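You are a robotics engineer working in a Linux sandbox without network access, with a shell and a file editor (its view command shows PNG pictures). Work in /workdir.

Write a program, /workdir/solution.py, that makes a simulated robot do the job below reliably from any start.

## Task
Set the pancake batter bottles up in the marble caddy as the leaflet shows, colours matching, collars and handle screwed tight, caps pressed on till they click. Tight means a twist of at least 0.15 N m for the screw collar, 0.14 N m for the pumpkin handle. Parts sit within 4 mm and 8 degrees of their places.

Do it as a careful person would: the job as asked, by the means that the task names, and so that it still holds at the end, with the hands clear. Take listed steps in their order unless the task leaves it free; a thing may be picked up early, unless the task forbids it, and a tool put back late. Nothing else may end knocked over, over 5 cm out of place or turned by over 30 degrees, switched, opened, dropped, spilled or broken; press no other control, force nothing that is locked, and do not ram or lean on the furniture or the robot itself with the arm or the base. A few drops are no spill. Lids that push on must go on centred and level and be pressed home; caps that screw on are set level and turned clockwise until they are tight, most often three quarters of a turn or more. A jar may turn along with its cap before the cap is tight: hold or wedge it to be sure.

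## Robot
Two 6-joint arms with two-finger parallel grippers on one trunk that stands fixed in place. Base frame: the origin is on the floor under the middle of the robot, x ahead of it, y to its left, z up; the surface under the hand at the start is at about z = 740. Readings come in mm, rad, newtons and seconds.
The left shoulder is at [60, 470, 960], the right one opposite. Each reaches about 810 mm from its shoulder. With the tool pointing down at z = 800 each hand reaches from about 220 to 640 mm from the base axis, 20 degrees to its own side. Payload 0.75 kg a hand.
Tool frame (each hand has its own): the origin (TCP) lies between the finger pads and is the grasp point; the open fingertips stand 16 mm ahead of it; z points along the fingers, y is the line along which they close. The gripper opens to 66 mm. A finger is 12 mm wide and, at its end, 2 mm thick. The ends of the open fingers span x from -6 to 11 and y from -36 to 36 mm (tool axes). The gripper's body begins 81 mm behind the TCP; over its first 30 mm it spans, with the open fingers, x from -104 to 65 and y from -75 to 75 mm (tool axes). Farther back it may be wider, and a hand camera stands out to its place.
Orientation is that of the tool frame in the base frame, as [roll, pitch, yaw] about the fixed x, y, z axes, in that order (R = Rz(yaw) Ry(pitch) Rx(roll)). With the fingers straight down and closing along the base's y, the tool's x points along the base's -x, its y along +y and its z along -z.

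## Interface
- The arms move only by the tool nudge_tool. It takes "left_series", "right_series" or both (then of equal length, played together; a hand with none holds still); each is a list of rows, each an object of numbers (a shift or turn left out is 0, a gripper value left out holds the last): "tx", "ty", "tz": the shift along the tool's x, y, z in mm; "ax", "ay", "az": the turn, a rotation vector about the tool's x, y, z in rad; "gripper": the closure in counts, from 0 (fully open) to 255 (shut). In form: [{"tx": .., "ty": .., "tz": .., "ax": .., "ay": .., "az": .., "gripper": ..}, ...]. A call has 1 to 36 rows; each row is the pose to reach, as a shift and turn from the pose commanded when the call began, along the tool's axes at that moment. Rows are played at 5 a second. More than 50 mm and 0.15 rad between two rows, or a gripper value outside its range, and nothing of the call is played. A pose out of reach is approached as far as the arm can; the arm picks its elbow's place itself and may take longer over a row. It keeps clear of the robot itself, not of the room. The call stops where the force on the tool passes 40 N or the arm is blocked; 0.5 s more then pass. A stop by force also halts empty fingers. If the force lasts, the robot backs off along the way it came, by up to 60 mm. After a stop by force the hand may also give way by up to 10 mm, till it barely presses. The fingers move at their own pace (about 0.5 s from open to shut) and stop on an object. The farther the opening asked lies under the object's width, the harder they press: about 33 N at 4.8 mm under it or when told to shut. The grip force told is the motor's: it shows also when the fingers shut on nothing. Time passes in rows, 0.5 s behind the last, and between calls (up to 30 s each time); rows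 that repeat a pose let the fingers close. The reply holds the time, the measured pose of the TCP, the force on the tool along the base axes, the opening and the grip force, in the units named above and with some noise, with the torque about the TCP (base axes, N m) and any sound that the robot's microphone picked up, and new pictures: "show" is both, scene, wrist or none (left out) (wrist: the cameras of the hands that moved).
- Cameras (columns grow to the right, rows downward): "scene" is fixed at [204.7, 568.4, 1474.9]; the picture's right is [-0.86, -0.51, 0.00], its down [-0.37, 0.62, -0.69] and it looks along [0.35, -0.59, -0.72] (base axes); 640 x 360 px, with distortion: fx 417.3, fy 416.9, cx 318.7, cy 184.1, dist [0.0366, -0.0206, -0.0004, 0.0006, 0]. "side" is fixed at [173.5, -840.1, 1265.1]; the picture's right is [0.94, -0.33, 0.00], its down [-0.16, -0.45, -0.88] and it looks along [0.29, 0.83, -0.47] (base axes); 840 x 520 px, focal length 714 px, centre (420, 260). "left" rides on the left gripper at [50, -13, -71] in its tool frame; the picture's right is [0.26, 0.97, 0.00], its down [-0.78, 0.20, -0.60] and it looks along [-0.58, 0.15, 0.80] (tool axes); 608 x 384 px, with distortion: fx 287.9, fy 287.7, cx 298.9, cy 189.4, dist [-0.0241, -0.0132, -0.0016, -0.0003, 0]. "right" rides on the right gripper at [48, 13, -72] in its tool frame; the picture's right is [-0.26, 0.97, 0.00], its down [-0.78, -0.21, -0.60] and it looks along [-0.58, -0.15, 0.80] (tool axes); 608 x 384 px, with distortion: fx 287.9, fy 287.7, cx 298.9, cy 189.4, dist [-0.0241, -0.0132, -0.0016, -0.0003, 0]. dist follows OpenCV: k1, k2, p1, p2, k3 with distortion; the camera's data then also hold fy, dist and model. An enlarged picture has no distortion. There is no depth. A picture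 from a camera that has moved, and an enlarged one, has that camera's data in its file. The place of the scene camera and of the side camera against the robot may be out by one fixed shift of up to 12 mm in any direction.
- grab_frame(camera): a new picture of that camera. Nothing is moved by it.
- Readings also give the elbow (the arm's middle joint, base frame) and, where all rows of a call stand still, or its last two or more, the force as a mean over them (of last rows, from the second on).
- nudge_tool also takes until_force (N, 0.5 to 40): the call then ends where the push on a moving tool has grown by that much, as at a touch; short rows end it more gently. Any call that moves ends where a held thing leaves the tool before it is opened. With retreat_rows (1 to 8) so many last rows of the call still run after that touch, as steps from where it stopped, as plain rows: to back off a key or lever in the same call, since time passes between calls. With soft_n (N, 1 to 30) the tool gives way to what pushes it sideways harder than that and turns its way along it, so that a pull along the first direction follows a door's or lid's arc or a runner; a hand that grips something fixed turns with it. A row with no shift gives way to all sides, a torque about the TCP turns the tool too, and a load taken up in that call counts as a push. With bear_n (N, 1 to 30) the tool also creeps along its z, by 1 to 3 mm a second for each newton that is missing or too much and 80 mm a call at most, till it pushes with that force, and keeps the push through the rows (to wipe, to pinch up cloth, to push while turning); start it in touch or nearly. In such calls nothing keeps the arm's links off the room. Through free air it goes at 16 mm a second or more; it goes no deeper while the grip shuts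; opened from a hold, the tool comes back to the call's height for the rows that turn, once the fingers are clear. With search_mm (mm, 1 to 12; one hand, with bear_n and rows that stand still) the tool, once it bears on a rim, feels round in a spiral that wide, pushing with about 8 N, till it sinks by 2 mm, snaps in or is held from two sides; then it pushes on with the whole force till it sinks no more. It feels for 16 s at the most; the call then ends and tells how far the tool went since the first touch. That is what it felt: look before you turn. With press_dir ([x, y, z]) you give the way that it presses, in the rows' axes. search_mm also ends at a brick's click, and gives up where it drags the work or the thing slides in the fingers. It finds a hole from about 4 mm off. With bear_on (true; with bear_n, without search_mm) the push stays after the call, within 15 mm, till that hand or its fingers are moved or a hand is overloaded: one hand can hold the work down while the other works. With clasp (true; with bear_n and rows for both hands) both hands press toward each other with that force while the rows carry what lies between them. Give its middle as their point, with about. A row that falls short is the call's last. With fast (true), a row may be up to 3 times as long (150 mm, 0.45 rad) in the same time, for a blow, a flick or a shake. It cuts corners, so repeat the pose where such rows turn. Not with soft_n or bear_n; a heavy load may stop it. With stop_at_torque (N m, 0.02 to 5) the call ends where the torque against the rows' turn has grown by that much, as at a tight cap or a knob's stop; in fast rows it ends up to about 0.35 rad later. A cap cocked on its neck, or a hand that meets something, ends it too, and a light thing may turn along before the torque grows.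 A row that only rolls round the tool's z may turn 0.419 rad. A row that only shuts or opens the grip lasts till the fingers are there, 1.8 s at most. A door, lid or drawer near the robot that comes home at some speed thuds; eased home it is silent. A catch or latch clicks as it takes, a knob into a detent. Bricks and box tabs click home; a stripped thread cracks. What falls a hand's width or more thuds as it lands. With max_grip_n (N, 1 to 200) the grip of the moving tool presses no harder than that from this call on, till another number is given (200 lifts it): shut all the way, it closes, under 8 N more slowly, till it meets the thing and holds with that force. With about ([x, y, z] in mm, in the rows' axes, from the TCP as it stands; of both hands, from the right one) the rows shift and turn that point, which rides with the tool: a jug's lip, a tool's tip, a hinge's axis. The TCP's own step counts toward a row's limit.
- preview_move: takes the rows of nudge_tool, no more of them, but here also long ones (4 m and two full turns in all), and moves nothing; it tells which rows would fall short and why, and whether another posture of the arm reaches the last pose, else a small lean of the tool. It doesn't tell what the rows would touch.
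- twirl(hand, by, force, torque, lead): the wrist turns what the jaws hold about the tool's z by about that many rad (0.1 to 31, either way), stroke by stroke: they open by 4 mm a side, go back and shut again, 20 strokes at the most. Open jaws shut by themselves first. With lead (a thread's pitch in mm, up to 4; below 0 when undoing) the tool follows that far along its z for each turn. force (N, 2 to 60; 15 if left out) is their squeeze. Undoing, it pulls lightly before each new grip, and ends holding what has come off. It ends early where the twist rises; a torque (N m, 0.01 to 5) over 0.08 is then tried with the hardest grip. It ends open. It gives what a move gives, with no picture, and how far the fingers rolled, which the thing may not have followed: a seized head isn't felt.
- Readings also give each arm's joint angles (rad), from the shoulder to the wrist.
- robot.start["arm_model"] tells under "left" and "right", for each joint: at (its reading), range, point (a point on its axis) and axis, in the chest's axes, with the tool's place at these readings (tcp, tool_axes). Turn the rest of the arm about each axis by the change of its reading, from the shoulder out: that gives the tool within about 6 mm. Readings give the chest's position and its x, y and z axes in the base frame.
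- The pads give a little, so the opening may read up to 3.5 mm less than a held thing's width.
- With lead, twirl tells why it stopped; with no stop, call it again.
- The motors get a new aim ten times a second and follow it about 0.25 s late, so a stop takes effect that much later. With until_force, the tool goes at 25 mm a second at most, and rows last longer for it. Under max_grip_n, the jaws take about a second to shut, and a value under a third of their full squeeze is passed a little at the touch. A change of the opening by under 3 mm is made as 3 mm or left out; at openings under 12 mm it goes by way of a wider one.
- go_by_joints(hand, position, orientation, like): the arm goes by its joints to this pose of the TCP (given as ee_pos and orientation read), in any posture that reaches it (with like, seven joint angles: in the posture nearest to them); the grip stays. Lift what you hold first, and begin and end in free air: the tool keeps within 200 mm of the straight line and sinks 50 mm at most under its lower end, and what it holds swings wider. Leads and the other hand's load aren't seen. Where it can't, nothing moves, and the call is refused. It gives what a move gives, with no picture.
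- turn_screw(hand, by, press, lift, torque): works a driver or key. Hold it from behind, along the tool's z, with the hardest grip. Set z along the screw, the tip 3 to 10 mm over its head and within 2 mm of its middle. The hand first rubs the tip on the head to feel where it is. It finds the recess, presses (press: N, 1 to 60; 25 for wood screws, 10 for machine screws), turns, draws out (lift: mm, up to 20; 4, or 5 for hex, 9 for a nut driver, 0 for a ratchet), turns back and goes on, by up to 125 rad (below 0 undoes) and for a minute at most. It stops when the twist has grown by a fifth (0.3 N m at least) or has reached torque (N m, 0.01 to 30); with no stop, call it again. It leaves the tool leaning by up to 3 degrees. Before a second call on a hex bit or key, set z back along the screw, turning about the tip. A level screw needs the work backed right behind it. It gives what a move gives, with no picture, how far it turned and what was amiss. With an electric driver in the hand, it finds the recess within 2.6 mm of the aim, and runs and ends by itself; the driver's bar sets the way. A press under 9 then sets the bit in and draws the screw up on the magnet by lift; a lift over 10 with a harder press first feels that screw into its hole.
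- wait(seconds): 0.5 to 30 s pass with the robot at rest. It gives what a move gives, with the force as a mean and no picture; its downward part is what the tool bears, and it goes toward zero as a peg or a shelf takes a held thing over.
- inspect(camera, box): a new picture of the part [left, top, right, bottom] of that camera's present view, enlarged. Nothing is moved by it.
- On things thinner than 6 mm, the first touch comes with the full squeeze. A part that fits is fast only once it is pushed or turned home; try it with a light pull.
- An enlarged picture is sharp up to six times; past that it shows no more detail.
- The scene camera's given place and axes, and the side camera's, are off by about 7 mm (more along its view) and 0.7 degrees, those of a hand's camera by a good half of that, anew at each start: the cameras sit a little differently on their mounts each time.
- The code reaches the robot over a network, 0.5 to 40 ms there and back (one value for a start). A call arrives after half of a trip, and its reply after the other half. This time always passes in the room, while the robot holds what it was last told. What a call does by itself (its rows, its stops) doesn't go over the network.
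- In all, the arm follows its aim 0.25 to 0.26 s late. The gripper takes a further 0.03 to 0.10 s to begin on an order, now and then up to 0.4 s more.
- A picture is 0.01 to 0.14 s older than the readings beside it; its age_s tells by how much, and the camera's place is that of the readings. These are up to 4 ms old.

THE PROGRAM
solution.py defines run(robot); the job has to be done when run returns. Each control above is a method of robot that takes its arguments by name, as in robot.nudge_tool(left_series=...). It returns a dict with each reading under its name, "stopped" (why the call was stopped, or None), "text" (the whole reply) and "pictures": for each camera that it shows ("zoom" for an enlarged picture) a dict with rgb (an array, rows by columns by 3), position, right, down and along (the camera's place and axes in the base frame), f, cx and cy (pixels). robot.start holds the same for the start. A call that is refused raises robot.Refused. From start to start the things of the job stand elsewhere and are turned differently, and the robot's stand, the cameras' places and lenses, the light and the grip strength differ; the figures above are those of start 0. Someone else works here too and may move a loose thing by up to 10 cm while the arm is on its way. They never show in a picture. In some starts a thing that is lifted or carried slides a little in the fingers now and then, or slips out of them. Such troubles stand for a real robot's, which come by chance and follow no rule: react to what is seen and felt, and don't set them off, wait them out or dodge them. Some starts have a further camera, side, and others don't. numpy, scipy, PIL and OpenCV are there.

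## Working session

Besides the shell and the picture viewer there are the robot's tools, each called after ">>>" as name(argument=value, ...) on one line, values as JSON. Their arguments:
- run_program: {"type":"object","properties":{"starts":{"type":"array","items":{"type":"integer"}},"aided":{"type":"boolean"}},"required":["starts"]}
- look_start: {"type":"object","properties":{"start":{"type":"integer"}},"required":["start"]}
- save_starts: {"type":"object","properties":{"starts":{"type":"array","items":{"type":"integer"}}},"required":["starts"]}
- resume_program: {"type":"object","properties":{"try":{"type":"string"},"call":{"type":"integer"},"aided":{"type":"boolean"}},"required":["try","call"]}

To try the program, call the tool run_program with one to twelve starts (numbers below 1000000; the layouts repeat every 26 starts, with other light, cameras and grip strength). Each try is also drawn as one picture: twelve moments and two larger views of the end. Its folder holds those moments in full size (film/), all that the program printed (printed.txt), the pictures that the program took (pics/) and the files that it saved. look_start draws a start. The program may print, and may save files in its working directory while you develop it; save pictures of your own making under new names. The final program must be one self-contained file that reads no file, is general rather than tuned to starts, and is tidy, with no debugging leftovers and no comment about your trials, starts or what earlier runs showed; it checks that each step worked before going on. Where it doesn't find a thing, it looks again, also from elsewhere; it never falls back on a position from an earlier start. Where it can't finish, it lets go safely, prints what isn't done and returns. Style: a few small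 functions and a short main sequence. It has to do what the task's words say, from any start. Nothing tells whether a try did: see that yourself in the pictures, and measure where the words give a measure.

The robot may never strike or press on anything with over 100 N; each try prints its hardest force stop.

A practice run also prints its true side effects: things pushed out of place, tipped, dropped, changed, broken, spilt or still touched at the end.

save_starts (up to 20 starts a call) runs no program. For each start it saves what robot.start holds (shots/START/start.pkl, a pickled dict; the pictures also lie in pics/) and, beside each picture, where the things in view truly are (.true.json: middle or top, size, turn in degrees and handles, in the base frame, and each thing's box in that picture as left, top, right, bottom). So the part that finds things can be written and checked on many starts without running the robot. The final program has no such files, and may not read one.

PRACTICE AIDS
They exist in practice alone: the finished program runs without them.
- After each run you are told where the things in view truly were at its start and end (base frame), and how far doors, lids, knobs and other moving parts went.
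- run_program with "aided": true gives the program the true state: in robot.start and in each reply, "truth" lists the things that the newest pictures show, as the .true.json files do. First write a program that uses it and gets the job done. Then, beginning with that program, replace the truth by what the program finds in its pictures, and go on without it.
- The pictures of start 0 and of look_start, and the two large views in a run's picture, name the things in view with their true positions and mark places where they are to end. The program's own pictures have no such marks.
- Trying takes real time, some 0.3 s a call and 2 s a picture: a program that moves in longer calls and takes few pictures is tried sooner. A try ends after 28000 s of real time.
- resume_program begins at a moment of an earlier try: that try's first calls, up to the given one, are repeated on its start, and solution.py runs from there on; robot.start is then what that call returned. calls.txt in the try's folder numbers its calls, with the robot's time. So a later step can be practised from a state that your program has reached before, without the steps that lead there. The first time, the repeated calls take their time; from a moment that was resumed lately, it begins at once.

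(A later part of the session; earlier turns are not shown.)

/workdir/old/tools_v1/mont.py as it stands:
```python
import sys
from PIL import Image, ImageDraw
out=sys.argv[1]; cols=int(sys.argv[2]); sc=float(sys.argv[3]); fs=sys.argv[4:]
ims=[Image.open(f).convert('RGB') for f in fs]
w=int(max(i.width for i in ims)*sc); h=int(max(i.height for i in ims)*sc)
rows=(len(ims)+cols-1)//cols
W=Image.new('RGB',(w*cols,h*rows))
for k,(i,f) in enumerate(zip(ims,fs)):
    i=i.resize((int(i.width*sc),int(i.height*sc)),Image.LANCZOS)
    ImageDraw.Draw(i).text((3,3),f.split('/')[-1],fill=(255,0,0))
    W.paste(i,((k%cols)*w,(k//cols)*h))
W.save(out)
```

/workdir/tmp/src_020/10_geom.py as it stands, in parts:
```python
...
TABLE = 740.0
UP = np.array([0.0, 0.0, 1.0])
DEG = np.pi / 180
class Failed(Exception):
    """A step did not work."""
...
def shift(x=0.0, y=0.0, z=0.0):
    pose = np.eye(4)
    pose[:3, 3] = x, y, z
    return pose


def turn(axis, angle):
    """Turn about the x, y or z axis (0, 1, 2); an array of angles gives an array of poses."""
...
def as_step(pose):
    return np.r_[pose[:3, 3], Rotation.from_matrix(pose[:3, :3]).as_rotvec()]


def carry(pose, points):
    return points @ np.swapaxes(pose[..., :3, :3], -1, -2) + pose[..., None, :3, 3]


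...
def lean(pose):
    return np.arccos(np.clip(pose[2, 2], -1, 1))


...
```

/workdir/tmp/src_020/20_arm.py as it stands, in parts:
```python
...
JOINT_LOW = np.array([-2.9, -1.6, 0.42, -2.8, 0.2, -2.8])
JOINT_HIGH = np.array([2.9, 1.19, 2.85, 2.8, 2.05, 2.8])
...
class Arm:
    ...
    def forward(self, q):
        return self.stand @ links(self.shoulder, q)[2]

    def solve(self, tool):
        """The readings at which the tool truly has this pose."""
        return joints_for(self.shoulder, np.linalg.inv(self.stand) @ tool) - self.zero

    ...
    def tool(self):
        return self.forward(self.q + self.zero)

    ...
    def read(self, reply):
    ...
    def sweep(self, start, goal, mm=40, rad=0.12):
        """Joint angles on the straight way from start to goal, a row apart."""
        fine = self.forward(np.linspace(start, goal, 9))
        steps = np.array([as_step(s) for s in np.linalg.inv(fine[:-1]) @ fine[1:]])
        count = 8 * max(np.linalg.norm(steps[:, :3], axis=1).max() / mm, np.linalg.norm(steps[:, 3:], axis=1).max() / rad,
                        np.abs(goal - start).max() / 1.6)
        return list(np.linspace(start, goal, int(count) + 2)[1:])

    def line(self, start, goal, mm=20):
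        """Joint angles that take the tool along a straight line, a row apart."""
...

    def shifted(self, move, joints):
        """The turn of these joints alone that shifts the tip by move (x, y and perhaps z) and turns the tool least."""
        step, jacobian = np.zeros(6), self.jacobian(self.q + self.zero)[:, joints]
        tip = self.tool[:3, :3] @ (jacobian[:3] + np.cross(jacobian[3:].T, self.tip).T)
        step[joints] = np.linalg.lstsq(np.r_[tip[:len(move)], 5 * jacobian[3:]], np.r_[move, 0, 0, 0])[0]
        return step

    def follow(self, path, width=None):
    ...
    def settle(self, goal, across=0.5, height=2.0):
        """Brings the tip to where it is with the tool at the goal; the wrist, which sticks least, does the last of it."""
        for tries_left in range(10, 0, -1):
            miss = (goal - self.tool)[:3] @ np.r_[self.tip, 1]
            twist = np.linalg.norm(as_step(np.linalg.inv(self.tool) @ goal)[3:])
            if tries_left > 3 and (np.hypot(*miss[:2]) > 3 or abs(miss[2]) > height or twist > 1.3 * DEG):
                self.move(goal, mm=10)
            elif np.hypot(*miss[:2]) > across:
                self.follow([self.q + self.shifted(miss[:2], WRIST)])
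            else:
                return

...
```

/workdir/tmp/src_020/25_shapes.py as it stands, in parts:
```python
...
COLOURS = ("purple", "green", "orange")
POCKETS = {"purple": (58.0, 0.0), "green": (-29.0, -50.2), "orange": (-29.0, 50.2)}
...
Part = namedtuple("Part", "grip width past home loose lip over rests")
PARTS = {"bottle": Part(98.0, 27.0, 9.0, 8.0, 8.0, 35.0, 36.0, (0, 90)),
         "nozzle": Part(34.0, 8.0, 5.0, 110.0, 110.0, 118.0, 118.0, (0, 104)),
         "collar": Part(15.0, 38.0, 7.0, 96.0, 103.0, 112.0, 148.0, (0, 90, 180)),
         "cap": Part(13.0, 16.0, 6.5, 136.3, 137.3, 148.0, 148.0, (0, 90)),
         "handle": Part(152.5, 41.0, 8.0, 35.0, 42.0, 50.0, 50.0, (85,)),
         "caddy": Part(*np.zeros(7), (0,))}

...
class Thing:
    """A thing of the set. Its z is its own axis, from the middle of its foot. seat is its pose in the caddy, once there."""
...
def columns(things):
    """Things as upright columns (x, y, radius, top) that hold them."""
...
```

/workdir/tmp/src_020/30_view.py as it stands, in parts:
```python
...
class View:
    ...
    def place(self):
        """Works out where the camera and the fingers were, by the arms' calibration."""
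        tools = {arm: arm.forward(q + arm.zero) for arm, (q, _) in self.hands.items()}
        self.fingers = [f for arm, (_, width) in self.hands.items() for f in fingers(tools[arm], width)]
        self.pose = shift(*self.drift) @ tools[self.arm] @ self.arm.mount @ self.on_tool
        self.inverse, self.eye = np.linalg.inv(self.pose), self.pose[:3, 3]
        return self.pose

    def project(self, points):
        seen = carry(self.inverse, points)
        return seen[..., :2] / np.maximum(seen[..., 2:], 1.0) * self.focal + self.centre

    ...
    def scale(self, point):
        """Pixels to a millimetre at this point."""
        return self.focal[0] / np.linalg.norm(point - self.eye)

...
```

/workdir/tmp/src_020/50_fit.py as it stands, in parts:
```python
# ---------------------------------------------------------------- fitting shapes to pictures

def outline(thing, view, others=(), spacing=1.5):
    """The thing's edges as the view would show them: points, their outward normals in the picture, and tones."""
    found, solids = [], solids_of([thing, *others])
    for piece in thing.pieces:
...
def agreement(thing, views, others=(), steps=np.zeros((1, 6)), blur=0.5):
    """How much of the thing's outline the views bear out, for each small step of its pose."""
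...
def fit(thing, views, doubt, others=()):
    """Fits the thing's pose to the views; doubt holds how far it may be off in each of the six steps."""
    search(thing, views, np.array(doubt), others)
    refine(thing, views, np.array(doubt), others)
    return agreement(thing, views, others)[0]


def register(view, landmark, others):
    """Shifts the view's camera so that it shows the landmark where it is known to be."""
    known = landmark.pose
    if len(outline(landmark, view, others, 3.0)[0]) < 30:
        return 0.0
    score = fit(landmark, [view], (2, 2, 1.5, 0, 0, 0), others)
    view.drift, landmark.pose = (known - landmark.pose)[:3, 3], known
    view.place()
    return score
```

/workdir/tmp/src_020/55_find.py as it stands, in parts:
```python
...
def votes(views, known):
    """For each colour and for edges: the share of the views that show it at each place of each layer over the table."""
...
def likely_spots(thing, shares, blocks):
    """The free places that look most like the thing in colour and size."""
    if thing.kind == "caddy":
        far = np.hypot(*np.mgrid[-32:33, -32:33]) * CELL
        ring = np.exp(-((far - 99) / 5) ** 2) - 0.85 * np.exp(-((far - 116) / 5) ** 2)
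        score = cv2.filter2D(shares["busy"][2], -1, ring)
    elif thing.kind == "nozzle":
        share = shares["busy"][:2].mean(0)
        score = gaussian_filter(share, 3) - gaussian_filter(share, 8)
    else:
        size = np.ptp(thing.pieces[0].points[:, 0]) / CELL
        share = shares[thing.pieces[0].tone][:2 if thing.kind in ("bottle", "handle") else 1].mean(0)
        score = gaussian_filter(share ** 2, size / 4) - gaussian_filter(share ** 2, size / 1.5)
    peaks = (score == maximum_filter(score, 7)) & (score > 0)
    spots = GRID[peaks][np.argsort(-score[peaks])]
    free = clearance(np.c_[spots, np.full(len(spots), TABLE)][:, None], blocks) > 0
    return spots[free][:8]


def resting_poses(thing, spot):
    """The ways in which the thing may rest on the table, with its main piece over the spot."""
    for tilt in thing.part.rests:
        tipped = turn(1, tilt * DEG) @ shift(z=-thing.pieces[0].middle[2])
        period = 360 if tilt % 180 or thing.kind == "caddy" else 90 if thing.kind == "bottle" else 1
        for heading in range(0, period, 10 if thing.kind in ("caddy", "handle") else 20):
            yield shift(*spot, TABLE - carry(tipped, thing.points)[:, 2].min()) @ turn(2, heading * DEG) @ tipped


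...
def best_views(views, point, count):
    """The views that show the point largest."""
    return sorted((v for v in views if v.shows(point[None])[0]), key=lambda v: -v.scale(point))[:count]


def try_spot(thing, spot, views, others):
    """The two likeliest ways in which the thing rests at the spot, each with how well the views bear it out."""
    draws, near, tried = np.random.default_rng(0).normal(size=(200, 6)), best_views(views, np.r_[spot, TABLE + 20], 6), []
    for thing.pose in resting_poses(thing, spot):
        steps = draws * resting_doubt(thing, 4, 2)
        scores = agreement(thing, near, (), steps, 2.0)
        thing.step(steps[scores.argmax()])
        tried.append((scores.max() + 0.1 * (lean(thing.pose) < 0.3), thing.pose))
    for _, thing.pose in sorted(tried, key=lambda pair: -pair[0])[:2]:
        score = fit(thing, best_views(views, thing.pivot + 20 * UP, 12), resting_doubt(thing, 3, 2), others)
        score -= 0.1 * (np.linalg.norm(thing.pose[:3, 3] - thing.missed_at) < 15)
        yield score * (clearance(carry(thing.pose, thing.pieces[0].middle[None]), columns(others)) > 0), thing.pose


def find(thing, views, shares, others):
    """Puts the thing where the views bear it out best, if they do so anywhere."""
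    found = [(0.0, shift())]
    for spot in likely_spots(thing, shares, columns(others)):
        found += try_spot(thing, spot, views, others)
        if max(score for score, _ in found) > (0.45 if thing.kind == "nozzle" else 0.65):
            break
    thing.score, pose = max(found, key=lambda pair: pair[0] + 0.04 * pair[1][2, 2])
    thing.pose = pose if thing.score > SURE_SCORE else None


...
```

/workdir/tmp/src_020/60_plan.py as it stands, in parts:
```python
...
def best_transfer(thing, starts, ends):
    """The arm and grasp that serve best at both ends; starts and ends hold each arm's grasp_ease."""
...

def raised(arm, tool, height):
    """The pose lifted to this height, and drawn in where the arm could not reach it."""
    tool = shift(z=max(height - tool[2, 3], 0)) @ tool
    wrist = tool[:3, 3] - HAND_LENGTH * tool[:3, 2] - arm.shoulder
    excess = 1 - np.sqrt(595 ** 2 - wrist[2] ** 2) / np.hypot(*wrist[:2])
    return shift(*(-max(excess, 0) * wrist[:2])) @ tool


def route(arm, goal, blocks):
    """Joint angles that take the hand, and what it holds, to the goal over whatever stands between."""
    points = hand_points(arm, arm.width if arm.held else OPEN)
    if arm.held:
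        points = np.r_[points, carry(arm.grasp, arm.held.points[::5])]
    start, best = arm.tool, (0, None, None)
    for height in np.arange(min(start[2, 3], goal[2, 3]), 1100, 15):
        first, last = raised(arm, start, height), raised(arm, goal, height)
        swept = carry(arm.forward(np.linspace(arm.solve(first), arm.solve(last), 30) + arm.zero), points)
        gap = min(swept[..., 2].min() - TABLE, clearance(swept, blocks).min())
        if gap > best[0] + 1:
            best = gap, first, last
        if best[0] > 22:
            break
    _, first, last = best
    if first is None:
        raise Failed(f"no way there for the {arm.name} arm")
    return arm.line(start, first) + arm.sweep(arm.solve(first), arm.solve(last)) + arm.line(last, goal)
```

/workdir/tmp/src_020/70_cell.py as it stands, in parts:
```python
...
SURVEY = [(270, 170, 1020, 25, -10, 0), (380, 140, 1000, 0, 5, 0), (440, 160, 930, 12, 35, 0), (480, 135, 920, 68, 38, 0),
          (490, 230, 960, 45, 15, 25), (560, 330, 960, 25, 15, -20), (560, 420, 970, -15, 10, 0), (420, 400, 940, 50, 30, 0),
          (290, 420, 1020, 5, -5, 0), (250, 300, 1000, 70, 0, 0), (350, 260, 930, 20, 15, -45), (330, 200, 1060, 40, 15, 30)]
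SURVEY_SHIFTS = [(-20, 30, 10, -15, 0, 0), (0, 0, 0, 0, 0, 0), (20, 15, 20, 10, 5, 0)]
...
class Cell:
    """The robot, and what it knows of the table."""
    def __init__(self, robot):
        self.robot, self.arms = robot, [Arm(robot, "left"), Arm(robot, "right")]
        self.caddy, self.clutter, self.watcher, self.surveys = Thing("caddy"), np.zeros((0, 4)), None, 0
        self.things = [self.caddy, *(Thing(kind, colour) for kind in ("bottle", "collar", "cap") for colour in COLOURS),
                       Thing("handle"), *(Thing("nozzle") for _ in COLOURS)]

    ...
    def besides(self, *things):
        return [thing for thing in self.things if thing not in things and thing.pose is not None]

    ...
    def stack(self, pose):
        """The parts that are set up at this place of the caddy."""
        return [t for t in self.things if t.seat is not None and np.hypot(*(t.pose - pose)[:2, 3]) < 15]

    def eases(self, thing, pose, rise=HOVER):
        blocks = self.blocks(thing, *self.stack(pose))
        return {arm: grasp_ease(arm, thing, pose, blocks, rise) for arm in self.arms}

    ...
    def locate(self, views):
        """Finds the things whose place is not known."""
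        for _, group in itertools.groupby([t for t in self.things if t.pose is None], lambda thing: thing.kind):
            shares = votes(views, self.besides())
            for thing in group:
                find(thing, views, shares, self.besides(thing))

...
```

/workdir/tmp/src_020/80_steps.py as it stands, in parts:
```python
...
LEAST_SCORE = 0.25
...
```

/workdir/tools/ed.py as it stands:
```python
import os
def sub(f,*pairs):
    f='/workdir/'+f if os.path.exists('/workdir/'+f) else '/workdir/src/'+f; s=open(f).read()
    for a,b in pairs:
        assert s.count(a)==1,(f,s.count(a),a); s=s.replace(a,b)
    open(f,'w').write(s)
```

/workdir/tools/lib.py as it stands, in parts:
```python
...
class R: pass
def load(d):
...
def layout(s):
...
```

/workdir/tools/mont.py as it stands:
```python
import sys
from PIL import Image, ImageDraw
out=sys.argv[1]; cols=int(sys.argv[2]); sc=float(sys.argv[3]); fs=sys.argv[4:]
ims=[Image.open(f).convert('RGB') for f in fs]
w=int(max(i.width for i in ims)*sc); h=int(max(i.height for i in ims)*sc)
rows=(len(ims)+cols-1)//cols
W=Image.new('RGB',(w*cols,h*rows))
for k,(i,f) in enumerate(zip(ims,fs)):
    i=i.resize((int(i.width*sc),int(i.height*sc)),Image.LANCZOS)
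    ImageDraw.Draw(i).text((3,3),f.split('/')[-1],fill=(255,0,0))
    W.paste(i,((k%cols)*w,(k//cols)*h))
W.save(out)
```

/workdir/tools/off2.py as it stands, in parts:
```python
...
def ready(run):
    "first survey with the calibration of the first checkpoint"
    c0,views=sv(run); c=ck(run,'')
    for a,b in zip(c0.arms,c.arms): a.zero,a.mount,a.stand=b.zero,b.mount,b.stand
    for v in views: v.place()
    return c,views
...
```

```bash
cd /workdir; python3 - <<'E'
exec(open('tools/ed.py').read())
sub('25_shapes.py',
 ('"handle": Part(152.5, 41.0, 8.0, 35.0, 42.0, 50.0, 50.0, (85,)),\n         "caddy": Part(*np.zeros(7), (0,))}',
  '"handle": Part(152.5, 41.0, 8.0, 35.0, 42.0, 50.0, 50.0, (85, 95)),\n         "caddy": Part(*np.zeros(7), (0,))}\nHANDLE_ROD = PARTS["handle"]._replace(grip=95.0, width=16.0)'))
sub('20_arm.py',
 ('''    def shifted(self, move, joints):
        """The turn of these joints alone that shifts the tip by move (x, y and perhaps z) and turns the tool least."""
        step, jacobian = np.zeros(6), self.jacobian(self.q + self.zero)[:, joints]
        tip = self.tool[:3, :3] @ (jacobian[:3] + np.cross(jacobian[3:].T, self.tip).T)
        step[joints] = np.linalg.lstsq(np.r_[tip[:len(move)], 5 * jacobian[3:]], np.r_[move, 0, 0, 0])[0]
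        return step
''','''    def miss(self, goal):
        """The way from the tip to where it is with the tool at the goal."""
        return (goal - self.tool)[:3] @ np.r_[self.tip, 1]

    def slopes(self):
        """How the tip shifts and turns with each joint."""
        jacobian = self.jacobian(self.q + self.zero)
        return self.tool[:3, :3] @ (jacobian[:3] + np.cross(jacobian[3:].T, self.tip).T), jacobian[3:]

    def shifted(self, move, joints):
        """The turn of these joints alone that shifts the tip by move (x, y and perhaps z) and turns the tool least."""
        step, (shifts, turns) = np.zeros(6), self.slopes()
        step[joints] = np.linalg.lstsq(np.r_[shifts[:len(move)], 5 * turns][:, joints], np.r_[move, 0, 0, 0])[0]
        return step
'''),
 ('miss = (goal - self.tool)[:3] @ np.r_[self.tip, 1]\n            twist = np.linalg.norm(as_step(np.linalg.inv(self.tool) @ goal)[3:])',
  'miss, twist = self.miss(goal), np.linalg.norm(as_step(np.linalg.inv(self.tool) @ goal)[3:])'))
sub('50_fit.py',
 ('"""Shifts the view\'s camera so that it shows the landmark where it is known to be."""','"""Shifts the view\'s camera so that it shows the landmark where it is known to be, if it shows enough of it."""'),
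 ('''< 30:
        return 0.0
    score = fit(landmark, [view], (2, 2, 1.5, 0, 0, 0), others)
    view.drift, landmark.pose = (known - landmark.pose)[:3, 3], known
    view.place()
    return score
''','''< 30:
        return
    if fit(landmark, [view], (2, 2, 1.5, 0, 0, 0), others) < LEAST_SCORE:
        raise Failed(f"the {landmark} is not where it was")
    view.drift = (known - landmark.pose)[:3, 3]
    view.place()
'''),
 ('# ---------------------------------------------------------------- fitting shapes to pictures\n','# ---------------------------------------------------------------- fitting shapes to pictures\n\nLEAST_SCORE = 0.25\n\n'))
sub('55_find.py',('(0.45 if thing.kind == "nozzle" else 0.65)','{"nozzle": 0.45, "collar": 0.85}.get(thing.kind, 0.65)'))
sub('70_cell.py',
 ('''*(Thing(kind, colour) for kind in ("bottle", "collar", "cap") for colour in COLOURS),
                       Thing("handle"), *(Thing("nozzle") for _ in COLOURS)]''',
  '''*(Thing("bottle", colour) for colour in COLOURS), Thing("handle"),
                       *(Thing(kind, colour) for kind in ("collar", "cap") for colour in COLOURS),
                       *(Thing("nozzle") for _ in COLOURS)]'''))
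E
cat > tmp/det.py <<'E'
exec(open('/workdir/tools/off2.py').read())
import json
KIND={'batter bottle':'bottle','piping nozzle':'nozzle','screw collar':'collar','nozzle cap':'cap','pumpkin handle':'handle','marble caddy':'caddy'}
def truth(s):
    T={}
    for f in glob.glob(f'/workdir/shots/{s%26}/pics/*.true.json'):
        for t in json.load(open(f))['things']:
            if t['name'] in KIND: T[(t['name'],tuple(t['centre']))]=t
    return list(T.values())
for run in sys.argv[1:]:
    t0=time.time(); c,views=ready(run); old=c.things
    c.things=[Thing('caddy'),*(Thing('bottle',k) for k in COLOURS),Thing('handle'),*(Thing(a,k) for a in('collar','cap') for k in COLOURS),*(Thing('nozzle') for _ in COLOURS)]; c.caddy=c.things[0]
    c.locate(views); T=truth(int(run.split('start')[1])); out=[]
    for t in c.things:
        if t.pose is None: out.append(f'{t} NONE'); continue
        p=carry(t.pose,np.array([[0,0,87.5*(t.kind=='handle')]]))[0]
        d=min([np.hypot(*(p[:2]-u['centre'][:2])) for u in T if KIND[u['name']]==t.kind],default=-1)
        out.append(f'{t.kind[:3]} {t.score:.2f}/{d:.0f}'+(f' L{np.degrees(lean(t.pose)):.0f}' if lean(t.pose)>.1 else ''))
    print(run[-7:],round(time.time()-t0),' '.join(out),flush=True)
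E
(python3 tmp/det.py 020_start{5,8,11,6,0} 019_start2 > tmp/da.txt 2>&1 & python3 tmp/det.py 020_start{1,4,9} 019_start{3,7} > tmp/db.txt 2>&1; wait); cat tmp/da.txt tmp/db.txt
```

```text
_start5 21 cad 0.92/7 bot 0.83/6 bot 0.80/9 bot 0.87/4 han 0.79/8 L84 col 0.95/5 col 0.95/8 col 0.97/10 cap 0.89/8 cap 0.93/9 cap 0.93/8 noz 0.53/9 noz 0.51/4 noz 0.56/9
_start8 30 cad 0.93/5 bot 0.84/3 bot 0.86/4 bot 0.89/2 han 0.56/5 L85 col 0.93/7 col 0.95/6 col 0.97/7 cap 0.90/8 cap 0.91/9 cap 0.91/5 noz 0.51/7 noz 0.48/7 noz 0.53/6
start11 21 cad 0.91/6 bot 0.82/7 bot 0.75/8 bot 0.82/7 han 0.90/7 L85 col 0.95/4 col 0.95/5 col 0.97/5 cap 0.91/6 cap 0.86/6 cap 0.91/4 noz 0.58/6 noz 0.57/5 noz 0.48/3
_start6 19 cad 0.90/10 bot 0.84/12 bot 0.87/12 bot 0.90/13 han 0.84/15 L94 col 0.93/6 col 0.94/7 col 0.93/5 cap 0.83/5 cap 0.86/9 cap 0.92/10 noz 0.62/8 noz 0.57/7 noz 0.51/9
_start0 23 cad 0.91/9 bot 0.83/7 bot 0.81/11 bot 0.83/6 han 0.96/7 L85 col 0.92/12 col 0.94/10 col 0.95/10 cap 0.85/9 cap 0.91/10 cap 0.92/9 noz 0.52/8 noz 0.52/10 noz 0.50/9
_start2 22 cad 0.87/8 bot 0.80/9 bot 0.80/8 bot 0.88/9 han 0.78/9 L85 col 0.94/7 col 0.92/6 col 0.94/6 cap 0.87/8 cap 0.89/9 cap 0.94/7 noz 0.52/9 noz 0.54/7 noz 0.47/7
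_start1 28 cad 0.91/2 bot 0.87/2 bot 0.83/3 bot 0.85/4 han 0.48/7 L85 col 0.94/4 col 0.95/3 col 0.96/3 cap 0.80/1 cap 0.91/3 cap 0.93/4 noz 0.51/3 noz 0.49/4 noz 0.68/3
_start4 25 cad 0.92/3 bot 0.79/2 bot 0.85/2 bot 0.89/4 han 0.94/1 L85 col 0.85/3 col 0.94/3 col 0.97/6 cap 0.91/5 cap 0.92/4 cap 0.93/4 noz 0.64/6 noz 0.60/4 noz 0.49/4
_start9 25 cad 0.92/4 bot 0.78/3 bot 0.80/5 bot 0.73/4 han 0.72/5 L85 col 0.95/3 col 0.96/3 col 0.92/2 cap 0.91/2 cap 0.90/2 cap 0.91/2 noz 0.54/4 noz 0.55/3 noz 0.44/3
_start3 24 cad 0.90/2 bot 0.83/2 bot 0.84/2 bot 0.83/2 han 0.70/3 L85 col 0.92/2 col 0.94/2 col 0.97/2 cap 0.88/1 cap 0.89/1 cap 0.95/2 noz 0.48/2 noz 0.50/1 noz 0.51/2
_start7 22 cad 0.90/5 bot 0.68/6 bot 0.86/6 bot 0.87/6 han 0.96/5 L86 col 0.95/5 col 0.92/5 col 0.95/3 cap 0.88/3 cap 0.87/5 cap 0.94/4 noz 0.55/4 noz 0.49/4 noz 0.55/4
```

```bash
cd /workdir; cat > tmp/det2.py <<'E'
exec(open('/workdir/tools/off2.py').read())
for run in sys.argv[1:]:
    c,views=ready(run)
    c.things=[Thing('caddy'),*(Thing('bottle',k) for k in COLOURS)]; c.caddy=c.things[0]
    c.locate(views); shares=votes(views,c.besides())
    for t in (Thing('handle'),Thing('collar','orange')):
        out=[]
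        for spot in likely_spots(t,shares,columns(c.besides()))[:5]:
            s,p=max(try_spot(t,spot,views,c.besides()),key=lambda x:x[0]); out.append(f'{spot.astype(int)} {s:.2f} L{np.degrees(lean(p)):.0f}')
        print(run[-7:],t.kind,*out,flush=True)
E
(python3 tmp/det2.py 020_start{5,8,11,6,0} 019_start2 > tmp/da.txt 2>&1 & python3 tmp/det2.py 020_start{1,4,9} 019_start{3,7} > tmp/db.txt 2>&1; wait); cat tmp/da.txt tmp/db.txt
```

```text
_start5 handle [744 356] 0.79 L84 [ 576 -244] 0.32 L85 [632 392] 0.17 L84 [428 544] 0.31 L100 [580 552] 0.17 L85
_start5 collar [744 356] 0.71 L90 [ 576 -244] 0.97 L0 [636 396] 0.30 L90 [632 372] 0.26 L0 [500 -44] 0.22 L0
_start8 handle [724 236] 0.56 L85 [ 508 -152] 0.54 L85 [660 316] 0.08 L88 [420 428] 0.27 L82 [516 564] 0.13 L96
_start8 collar [724 236] 0.76 L180 [ 508 -152] 0.97 L0 [660 316] 0.27 L0 [420 424] 0.25 L90 [352 -60] 0.22 L90
start11 handle [580 152] 0.90 L85 [ 576 -212] 0.48 L87 [680 224] 0.16 L83 [476 388] 0.19 L75 [540 436] 0.12 L84
start11 collar [584 152] 0.69 L90 [ 576 -216] 0.97 L0 [684 220] 0.27 L90 [472 388] 0.35 L90 [ 404 -232] 0.22 L0
_start6 handle [592 304] 0.84 L94 [644 268] 0.21 L95 [ 416 -232] 0.44 L86 [408 416] 0.23 L98 [496 416] 0.41 L90
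_start6 collar [ 416 -228] 0.93 L0 [588 300] 0.59 L90 [644 264] 0.23 L90 [648 292] 0.25 L90 [ 724 -336] 0.34 L90
_start0 handle [620 296] 0.12 L77 [ 488 -376] 0.45 L87 [324 240] 0.96 L85 [420 448] 0.27 L76 [496 600] 0.18 L97
_start0 collar [624 292] 0.26 L0 [ 492 -380] 0.95 L0 [328 240] 0.65 L90 [420 448] 0.33 L180 [ 584 -144] 0.23 L0
_start2 handle [ 616 -404] 0.41 L86 [576 312] 0.78 L85 [624 236] 0.11 L84 [624 252] 0.14 L80 [416 376] 0.19 L95
_start2 collar [ 616 -404] 0.94 L0 [576 312] 0.66 L180 [624 232] 0.24 L90 [624 256] 0.28 L90 [ 648 -284] 0.23 L90
_start1 handle [632 380] 0.13 L77 [ 484 -212] 0.39 L86 [432 536] 0.27 L87 [584 568] 0.16 L84 [648 584] 0.17 L80
_start1 collar [636 376] 0.29 L180 [ 484 -216] 0.96 L0 [ 584 -300] 0.25 L90 [432 540] 0.34 L90 [588 572] 0.20 L0
_start4 handle [ 540 -308] 0.42 L84 [628 280] 0.13 L81 [340 156] 0.94 L85 [424 424] 0.30 L92 [584 460] 0.15 L89
_start4 collar [ 540 -308] 0.97 L0 [632 276] 0.24 L0 [340 156] 0.61 L90 [632 296] 0.30 L90 [424 424] 0.29 L90
_start9 handle [580 396] 0.72 L85 [632 380] 0.17 L84 [632 404] 0.18 L94 [288 -32] 0.66 L86 [416 528] 0.43 L81
_start9 collar [580 396] 0.59 L180 [288 -36] 0.92 L0 [640 376] 0.27 L90 [640 408] 0.25 L90 [ 384 -168] 0.25 L90
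_start3 handle [ 680 -172] 0.60 L84 [600 420] 0.70 L85 [680 384] 0.08 L81 [468 528] 0.20 L78 [628 572] 0.14 L84
_start3 collar [ 684 -172] 0.97 L0 [600 420] 0.55 L90 [680 380] 0.24 L90 [684 404] 0.30 L180 [564 -44] 0.24 L90
_start7 handle [392  92] 0.96 L86 [ 476 -324] 0.40 L84 [632 340] 0.17 L81 [588 512] 0.09 L94 [432 472] 0.40 L87
_start7 collar [392  92] 0.65 L90 [ 472 -324] 0.95 L0 [636 348] 0.33 L90 [636 328] 0.24 L90 [ 564 -180] 0.30 L90
```

```bash
cd /workdir; python3 - <<'E'
exec(open('tools/ed.py').read())
sub('70_cell.py',
 ('''*(Thing("bottle", colour) for colour in COLOURS), Thing("handle"),
                       *(Thing(kind, colour) for kind in ("collar", "cap") for colour in COLOURS),
                       *(Thing("nozzle") for _ in COLOURS)]''',
  '''*(Thing(kind, colour) for kind in ("bottle", "collar", "cap") for colour in COLOURS),
                       Thing("handle"), *(Thing("nozzle") for _ in COLOURS)]'''))
E
cat > tmp/det3.py <<'E'
exec(open('/workdir/tools/off2.py').read())
rows=[]
for run in sys.argv[1:]:
    c,views=ready(run)
    c.things=[Thing('caddy'),*(Thing(a,k) for a in('bottle','collar') for k in COLOURS)]; c.caddy=c.things[0]
    c.locate(views); shares=votes(views,c.besides()); t=Thing('handle')
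    print(likely_spots(t,shares,columns(c.besides())).astype(int).tolist())
    find(t,views,shares,c.besides()); near=best_views(views,t.pivot+20*UP,12)
    print(run,t.pivot,t.score,[round(agreement(t,[v],c.besides())[0],2) for v in near],[round(v.scale(t.pivot),2) for v in near])
    ims=[]
    for v in near[:8]:
        m=v.project(t.pose[:3,3][None]+100*t.pose[:3,2])[0]; im=cv2.getRectSubPix(v.rgb,(180,130),tuple(map(float,m))); ims.append(im)
    rows.append(np.hstack(ims))
cv2.imwrite('tmp/m.png',np.vstack(rows)[...,::-1])
E
python3 tmp/det3.py 020_start1 020_start8 020_start5
```

```text
[[632, 380], [432, 536], [584, 568], [648, 584], [580, -296], [784, 360], [516, 572], [476, 572]]
020_start1 [783.42 362.91 761.69] 0.4804216630277578 [np.float64(0.48), np.float64(0.42), np.float64(0.76), np.float64(0.66), np.float64(0.17), np.float64(0.25), np.float64(0.36), np.float64(-0.13)] [np.float64(0.74), np.float64(0.52), np.float64(0.48), np.float64(0.46), np.float64(0.41), np.float64(0.37), np.float64(0.33), np.float64(0.31)]
[[724, 236], [660, 316], [420, 428], [516, 564], [580, 460], [632, 476], [516, 476], [352, -64]]
020_start8 [721.12 235.71 758.97] 0.5623408213219874 [np.float64(0.66), np.float64(0.46), np.float64(0.69), np.float64(0.4), np.float64(0.65), np.float64(0.49), np.float64(0.45), np.float64(0.32), np.float64(0.6), np.float64(0.44), np.float64(0.45), np.float64(0.34)] [np.float64(0.81), np.float64(0.77), np.float64(0.76), np.float64(0.68), np.float64(0.61), np.float64(0.59), np.float64(0.56), np.float64(0.52), np.float64(0.51), np.float64(0.47), np.float64(0.44), np.float64(0.38)]
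[[744, 356], [632, 392], [428, 544], [580, 552], [644, 568], [496, -40], [516, 588], [476, 592]]
020_start5 [739.2  355.26 760.55] 0.7892343447251273 [np.float64(0.47), np.float64(0.73), np.float64(0.71), np.float64(0.78), np.float64(0.69), np.float64(0.74), np.float64(0.61), np.float64(0.45), np.float64(0.73), np.float64(0.72), np.float64(0.75), np.float64(0.46)] [np.float64(0.78), np.float64(0.71), np.float64(0.59), np.float64(0.55), np.float64(0.5), np.float64(0.49), np.float64(0.48), np.float64(0.47), np.float64(0.43), np.float64(0.38), np.float64(0.34), np.float64(0.31)]
```

View /workdir/tmp/m.png

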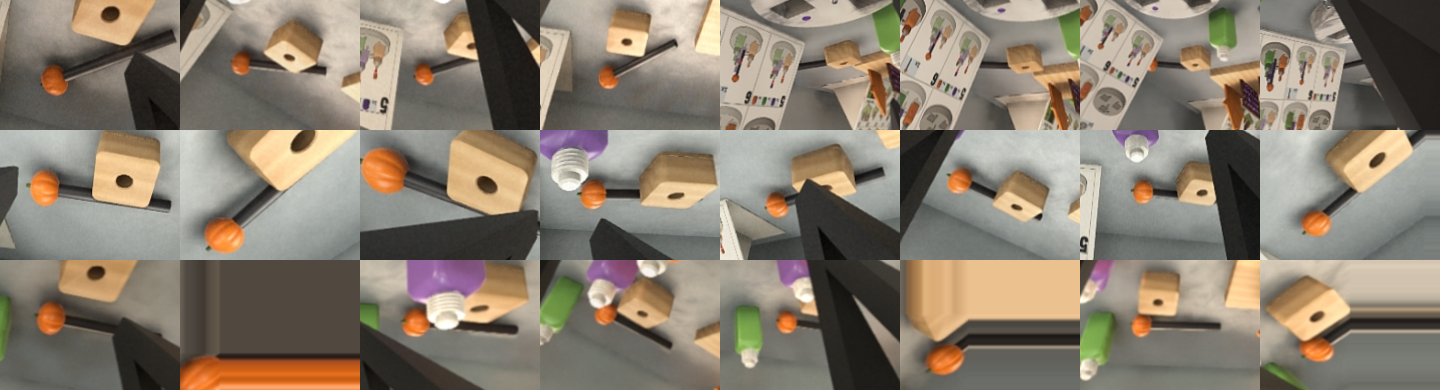

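```bash
cd /workdir; python3 - <<'E'
exec(open('tools/ed.py').read())
sub('55_find.py',('return spots[free][:8]','return spots[free][:12]'),
 ('''def resting_poses(thing, spot):
    """The ways in which the thing may rest on the table, with its main piece over the spot."""
    for tilt in thing.part.rests:
        tipped = turn(1, tilt * DEG) @ shift(z=-thing.pieces[0].middle[2])
        period = 360 if tilt % 180 or thing.kind == "caddy" else 90 if thing.kind == "bottle" else 1
        for heading in range(0, period, 10 if thing.kind in ("caddy", "handle") else 20):
            yield shift(*spot, TABLE - carry(tipped, thing.points)[:, 2].min()) @ turn(2, heading * DEG) @ tipped
''','''def resting_poses(thing, spot, tilts, step):
    """The ways in which the thing may rest on the table at these leans, with its main piece over the spot."""
    for tilt in tilts:
        tipped = turn(1, tilt * DEG) @ shift(z=-thing.pieces[0].middle[2])
        period = 360 if tilt % 180 or thing.kind == "caddy" else 90 if thing.kind == "bottle" else 1
        for heading in range(0, period, step):
            yield shift(*spot, TABLE - carry(tipped, thing.points)[:, 2].min()) @ turn(2, heading * DEG) @ tipped
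'''),
 ('for thing.pose in resting_poses(thing, spot):','for thing.pose in resting_poses(thing, spot, thing.part.rests, 10 if thing.kind in ("caddy", "handle") else 20):'))
sub('60_plan.py',
 ('''def raised(arm, tool, height):
    """The pose lifted to this height, and drawn in where the arm could not reach it."""''','''def raised(arm, tool, height):
    """Joint angles for the pose lifted to this height, drawn in and turned where the arm could not reach it."""'''),
 ('    return shift(*(-max(excess, 0) * wrist[:2])) @ tool','    return np.clip(arm.solve(shift(*(-max(excess, 0) * wrist[:2])) @ tool), JOINT_LOW - 0.1, JOINT_HIGH + 0.1)'),
 ('np.linspace(arm.solve(first), arm.solve(last), 30)','np.linspace(first, last, 30)'),
 ('return arm.line(start, first) + arm.sweep(arm.solve(first), arm.solve(last)) + arm.line(last, goal)',
  'return arm.line(start, arm.forward(first + arm.zero)) + arm.sweep(first, last) + arm.line(arm.forward(last + arm.zero), goal)'))
sub('70_cell.py',
 ('''(560, 420, 970, -15, 10, 0), (420, 400, 940, 50, 30, 0),
          (290, 420, 1020, 5, -5, 0), (250, 300, 1000, 70, 0, 0), (350, 260, 930, 20, 15, -45), (330, 200, 1060, 40, 15, 30)]''',
  '''(600, 400, 915, 15, 5, 0), (560, 420, 970, -15, 10, 0),
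          (420, 400, 940, 50, 30, 0), (290, 420, 1020, 5, -5, 0), (250, 300, 1000, 70, 0, 0), (350, 260, 930, 20, 15, -45),
          (330, 200, 1060, 40, 15, 30)]'''),
 ('''        blocks = self.blocks(thing, *self.stack(pose))
        return''','''        own = columns([Thing(thing.kind, thing.colour, pose)])
        far = np.linalg.norm(own[:, :2] - (pose @ shift(z=thing.part.grip))[:2, 3], axis=1) > 45
        blocks = np.r_[self.blocks(thing, *self.stack(pose)), own[far]]
        return'''))
E
cat > tmp/hp.py <<'E'
exec(open('/workdir/tools/lib.py').read())
def cell_of(S):
    arms,things,blocks=layout(S); r=R(); r.start=pickle.load(open(f'/workdir/shots/{S}/start.pkl','rb')); c=Cell(r); c.clutter=blocks
    for t in c.things:
        o=[o for o in things if (o.kind,o.colour)==(t.kind,t.colour)][0]; things.remove(o); t.pose=o.pose
    n=0
    for t in c.things:
        if t.kind in('caddy','handle'): continue
        col=t.colour or COLOURS[n]; n+=t.colour is None
        t.seat=shift(*POCKETS[col],t.part.home); t.pose=c.caddy.pose@t.seat
    return c
nm=lambda w:f'[{w.arm.name[0]} {w.ease:.2f} s{np.degrees(w.slant):.0f} h{np.degrees(w.heading):.0f}>{np.degrees(w.end_heading):.0f}]'
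if __name__=='__main__':
  for S in range(26):
    c=cell_of(S); h=[t for t in c.things if t.kind=='handle'][0]; place=c.caddy.pose@shift(z=42); t0=time.time()
    starts,ends=c.eases(h,h.pose),c.eases(h,place,25); t1=time.time()-t0
    side=c.eases(h,shift(-130,0,17)@place,25); e2={a:np.minimum(ends[a],side[a]) for a in ends}
    w=best_transfer(h,starts,e2); h.part=HANDLE_ROD; rod=c.eases(h,h.pose); h.part=PARTS['handle']
    print(S,nm(w),nm(best_transfer(h,starts,ends)),'pumpkin',[round(starts[a].max(),2) for a in c.arms],'rod',[round(rod[a].max(),2) for a in c.arms],'end45',[round(e2[a][33].max(),2) for a in c.arms],round(t1,2))
E
python3 tmp/hp.py
```

```text
0 [l 1.03 s80 h5>355] [l 1.03 s80 h5>355] pumpkin [np.float64(1.09), np.float64(-0.4)] rod [np.float64(1.07), np.float64(-0.96)] end45 [np.float64(1.09), np.float64(1.1)] 0.16
1 [l -0.06 s115 h35>25] [l -0.06 s115 h35>25] pumpkin [np.float64(-0.01), np.float64(-4.0)] rod [np.float64(-0.0), np.float64(-4.0)] end45 [np.float64(1.1), np.float64(-4.0)] 0.1
2 [l 0.37 s90 h350>345] [l 0.37 s90 h350>345] pumpkin [np.float64(0.78), np.float64(-4.0)] rod [np.float64(0.71), np.float64(-4.0)] end45 [np.float64(1.03), np.float64(1.1)] 0.14
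3 [l 1.03 s80 h5>0] [l 1.03 s80 h5>0] pumpkin [np.float64(1.08), np.float64(-4.0)] rod [np.float64(0.82), np.float64(-4.0)] end45 [np.float64(1.1), np.float64(-4.0)] 0.14
4 [l 1.03 s80 h5>355] [l 1.03 s80 h5>355] pumpkin [np.float64(1.11), np.float64(0.56)] rod [np.float64(1.08), np.float64(-0.15)] end45 [np.float64(1.09), np.float64(1.09)] 0.13
5 [l -0.01 s65 h35>0] [l -0.01 s65 h35>0] pumpkin [np.float64(-0.01), np.float64(-4.0)] rod [np.float64(-0.01), np.float64(-4.0)] end45 [np.float64(1.1), np.float64(-4.0)] 0.09
6 [l 0.40 s90 h20>0] [l 0.40 s90 h20>0] pumpkin [np.float64(0.9), np.float64(-4.0)] rod [np.float64(1.06), np.float64(-4.0)] end45 [np.float64(1.09), np.float64(1.1)] 0.09
7 [l 1.03 s80 h5>0] [l 1.03 s80 h5>0] pumpkin [np.float64(1.07), np.float64(0.81)] rod [np.float64(1.08), np.float64(0.1)] end45 [np.float64(1.1), np.float64(1.07)] 0.14
8 [l -0.05 s80 h35>355] [l -0.05 s80 h35>355] pumpkin [np.float64(-0.01), np.float64(-4.0)] rod [np.float64(-0.05), np.float64(-4.0)] end45 [np.float64(1.09), np.float64(1.09)] 0.1
9 [l -0.03 s-20 h160>100] [l -0.03 s-20 h160>100] pumpkin [np.float64(-0.01), np.float64(-4.0)] rod [np.float64(1.06), np.float64(-4.0)] end45 [np.float64(1.1), np.float64(-4.0)] 0.13
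10 [l 1.03 s80 h355>355] [l 1.03 s80 h355>355] pumpkin [np.float64(1.09), np.float64(-4.0)] rod [np.float64(0.85), np.float64(-4.0)] end45 [np.float64(1.09), np.float64(1.1)] 0.16
11 [l 0.68 s70 h5>335] [l 0.68 s70 h5>335] pumpkin [np.float64(1.07), np.float64(-4.0)] rod [np.float64(0.46), np.float64(-4.0)] end45 [np.float64(-4.0), np.float64(1.09)] 0.1
12 [l 0.68 s70 h15>350] [l 0.68 s70 h15>350] pumpkin [np.float64(1.1), np.float64(-4.0)] rod [np.float64(0.63), np.float64(-4.0)] end45 [np.float64(1.1), np.float64(1.07)] 0.12
13 [l 1.03 s80 h5>0] [l 1.03 s80 h5>0] pumpkin [np.float64(1.07), np.float64(-4.0)] rod [np.float64(0.97), np.float64(-4.0)] end45 [np.float64(1.1), np.float64(-4.0)] 0.15
14 [l -0.01 s60 h335>335] [l -0.01 s60 h335>335] pumpkin [np.float64(0.48), np.float64(-4.0)] rod [np.float64(-0.01), np.float64(-4.0)] end45 [np.float64(1.03), np.float64(1.1)] 0.1
15 [l 0.84 s75 h5>330] [l 0.85 s75 h5>290] pumpkin [np.float64(1.11), np.float64(-0.21)] rod [np.float64(1.03), np.float64(-0.43)] end45 [np.float64(-4.0), np.float64(1.1)] 0.13
16 [l -0.17 s20 h40>320] [l -0.17 s20 h40>320] pumpkin [np.float64(-0.01), np.float64(-1.43)] rod [np.float64(1.06), np.float64(-4.0)] end45 [np.float64(1.1), np.float64(-4.0)] 0.13
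17 [l 1.03 s80 h5>355] [l 1.03 s80 h5>355] pumpkin [np.float64(1.09), np.float64(-4.0)] rod [np.float64(1.07), np.float64(-4.0)] end45 [np.float64(1.09), np.float64(1.1)] 0.15
18 [l 0.89 s85 h5>355] [l 0.89 s85 h5>355] pumpkin [np.float64(1.11), np.float64(-0.62)] rod [np.float64(1.07), np.float64(-4.0)] end45 [np.float64(1.09), np.float64(1.1)] 0.14
19 [l 1.03 s80 h355>355] [l 1.03 s80 h355>355] pumpkin [np.float64(1.08), np.float64(-4.0)] rod [np.float64(1.03), np.float64(-4.0)] end45 [np.float64(1.09), np.float64(1.09)] 0.15
20 [l -0.10 s95 h325>0] [l -0.10 s95 h325>0] pumpkin [np.float64(-0.01), np.float64(-4.0)] rod [np.float64(-0.01), np.float64(-4.0)] end45 [np.float64(1.09), np.float64(1.1)] 0.1
21 [l 1.03 s80 h5>0] [l 1.03 s80 h5>0] pumpkin [np.float64(1.09), np.float64(-4.0)] rod [np.float64(1.07), np.float64(-4.0)] end45 [np.float64(1.1), np.float64(1.07)] 0.15
22 [l -0.17 s20 h40>320] [l -0.17 s20 h40>320] pumpkin [np.float64(-0.01), np.float64(-4.0)] rod [np.float64(-0.01), np.float64(-4.0)] end45 [np.float64(1.1), np.float64(-4.0)] 0.12
23 [l 1.03 s80 h355>355] [l 1.03 s80 h355>355] pumpkin [np.float64(1.03), np.float64(-4.0)] rod [np.float64(0.78), np.float64(-4.0)] end45 [np.float64(1.09), np.float64(1.1)] 0.13
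24 [l -0.04 s35 h325>0] [l -0.04 s35 h325>300] pumpkin [np.float64(-0.01), np.float64(-4.0)] rod [np.float64(-0.14), np.float64(-4.0)] end45 [np.float64(1.1), np.float64(-4.0)] 0.11
25 [l 1.03 s80 h355>355] [l 1.03 s80 h355>355] pumpkin [np.float64(1.1), np.float64(0.19)] rod [np.float64(1.08), np.float64(0.1)] end45 [np.float64(1.09), np.float64(1.1)] 0.13
```

```bash
cd /workdir; python3 - <<'E'
import json,glob
for i in (1,5,8,20,22,24,9,16,14):
    T={}
    for f in glob.glob(f'shots/{i}/pics/*.true.json'):
        for t in json.load(open(f))['things']: T[(t['name'],tuple(t['centre']))]=t
    print(i,[(t['name'],t['centre'],t.get('size'),t['yaw']) for t in T.values() if t['name'] in('handle rest','leaflet')])
E
python3 tools/mont.py tmp/m.png 3 0.62 $(for s in 1 5 8 20 22 24 9 16 14; do ls shots/$s/pics/*side.png 2>/dev/null || ls shots/$s/pics/*scene.png; done)
```

```text
1 []
5 [('handle rest', [650.0, 390.0, 760.0], [64.0, 64.0, 40.0], -90.0)]
8 [('leaflet', [791.0, -46.0, 873.0], [420.0, 193.0, 265.0], -88.0)]
20 []
22 [('handle rest', [650.0, 390.0, 760.0], [64.0, 64.0, 40.0], -90.0)]
24 []
9 []
16 []
14 []
```

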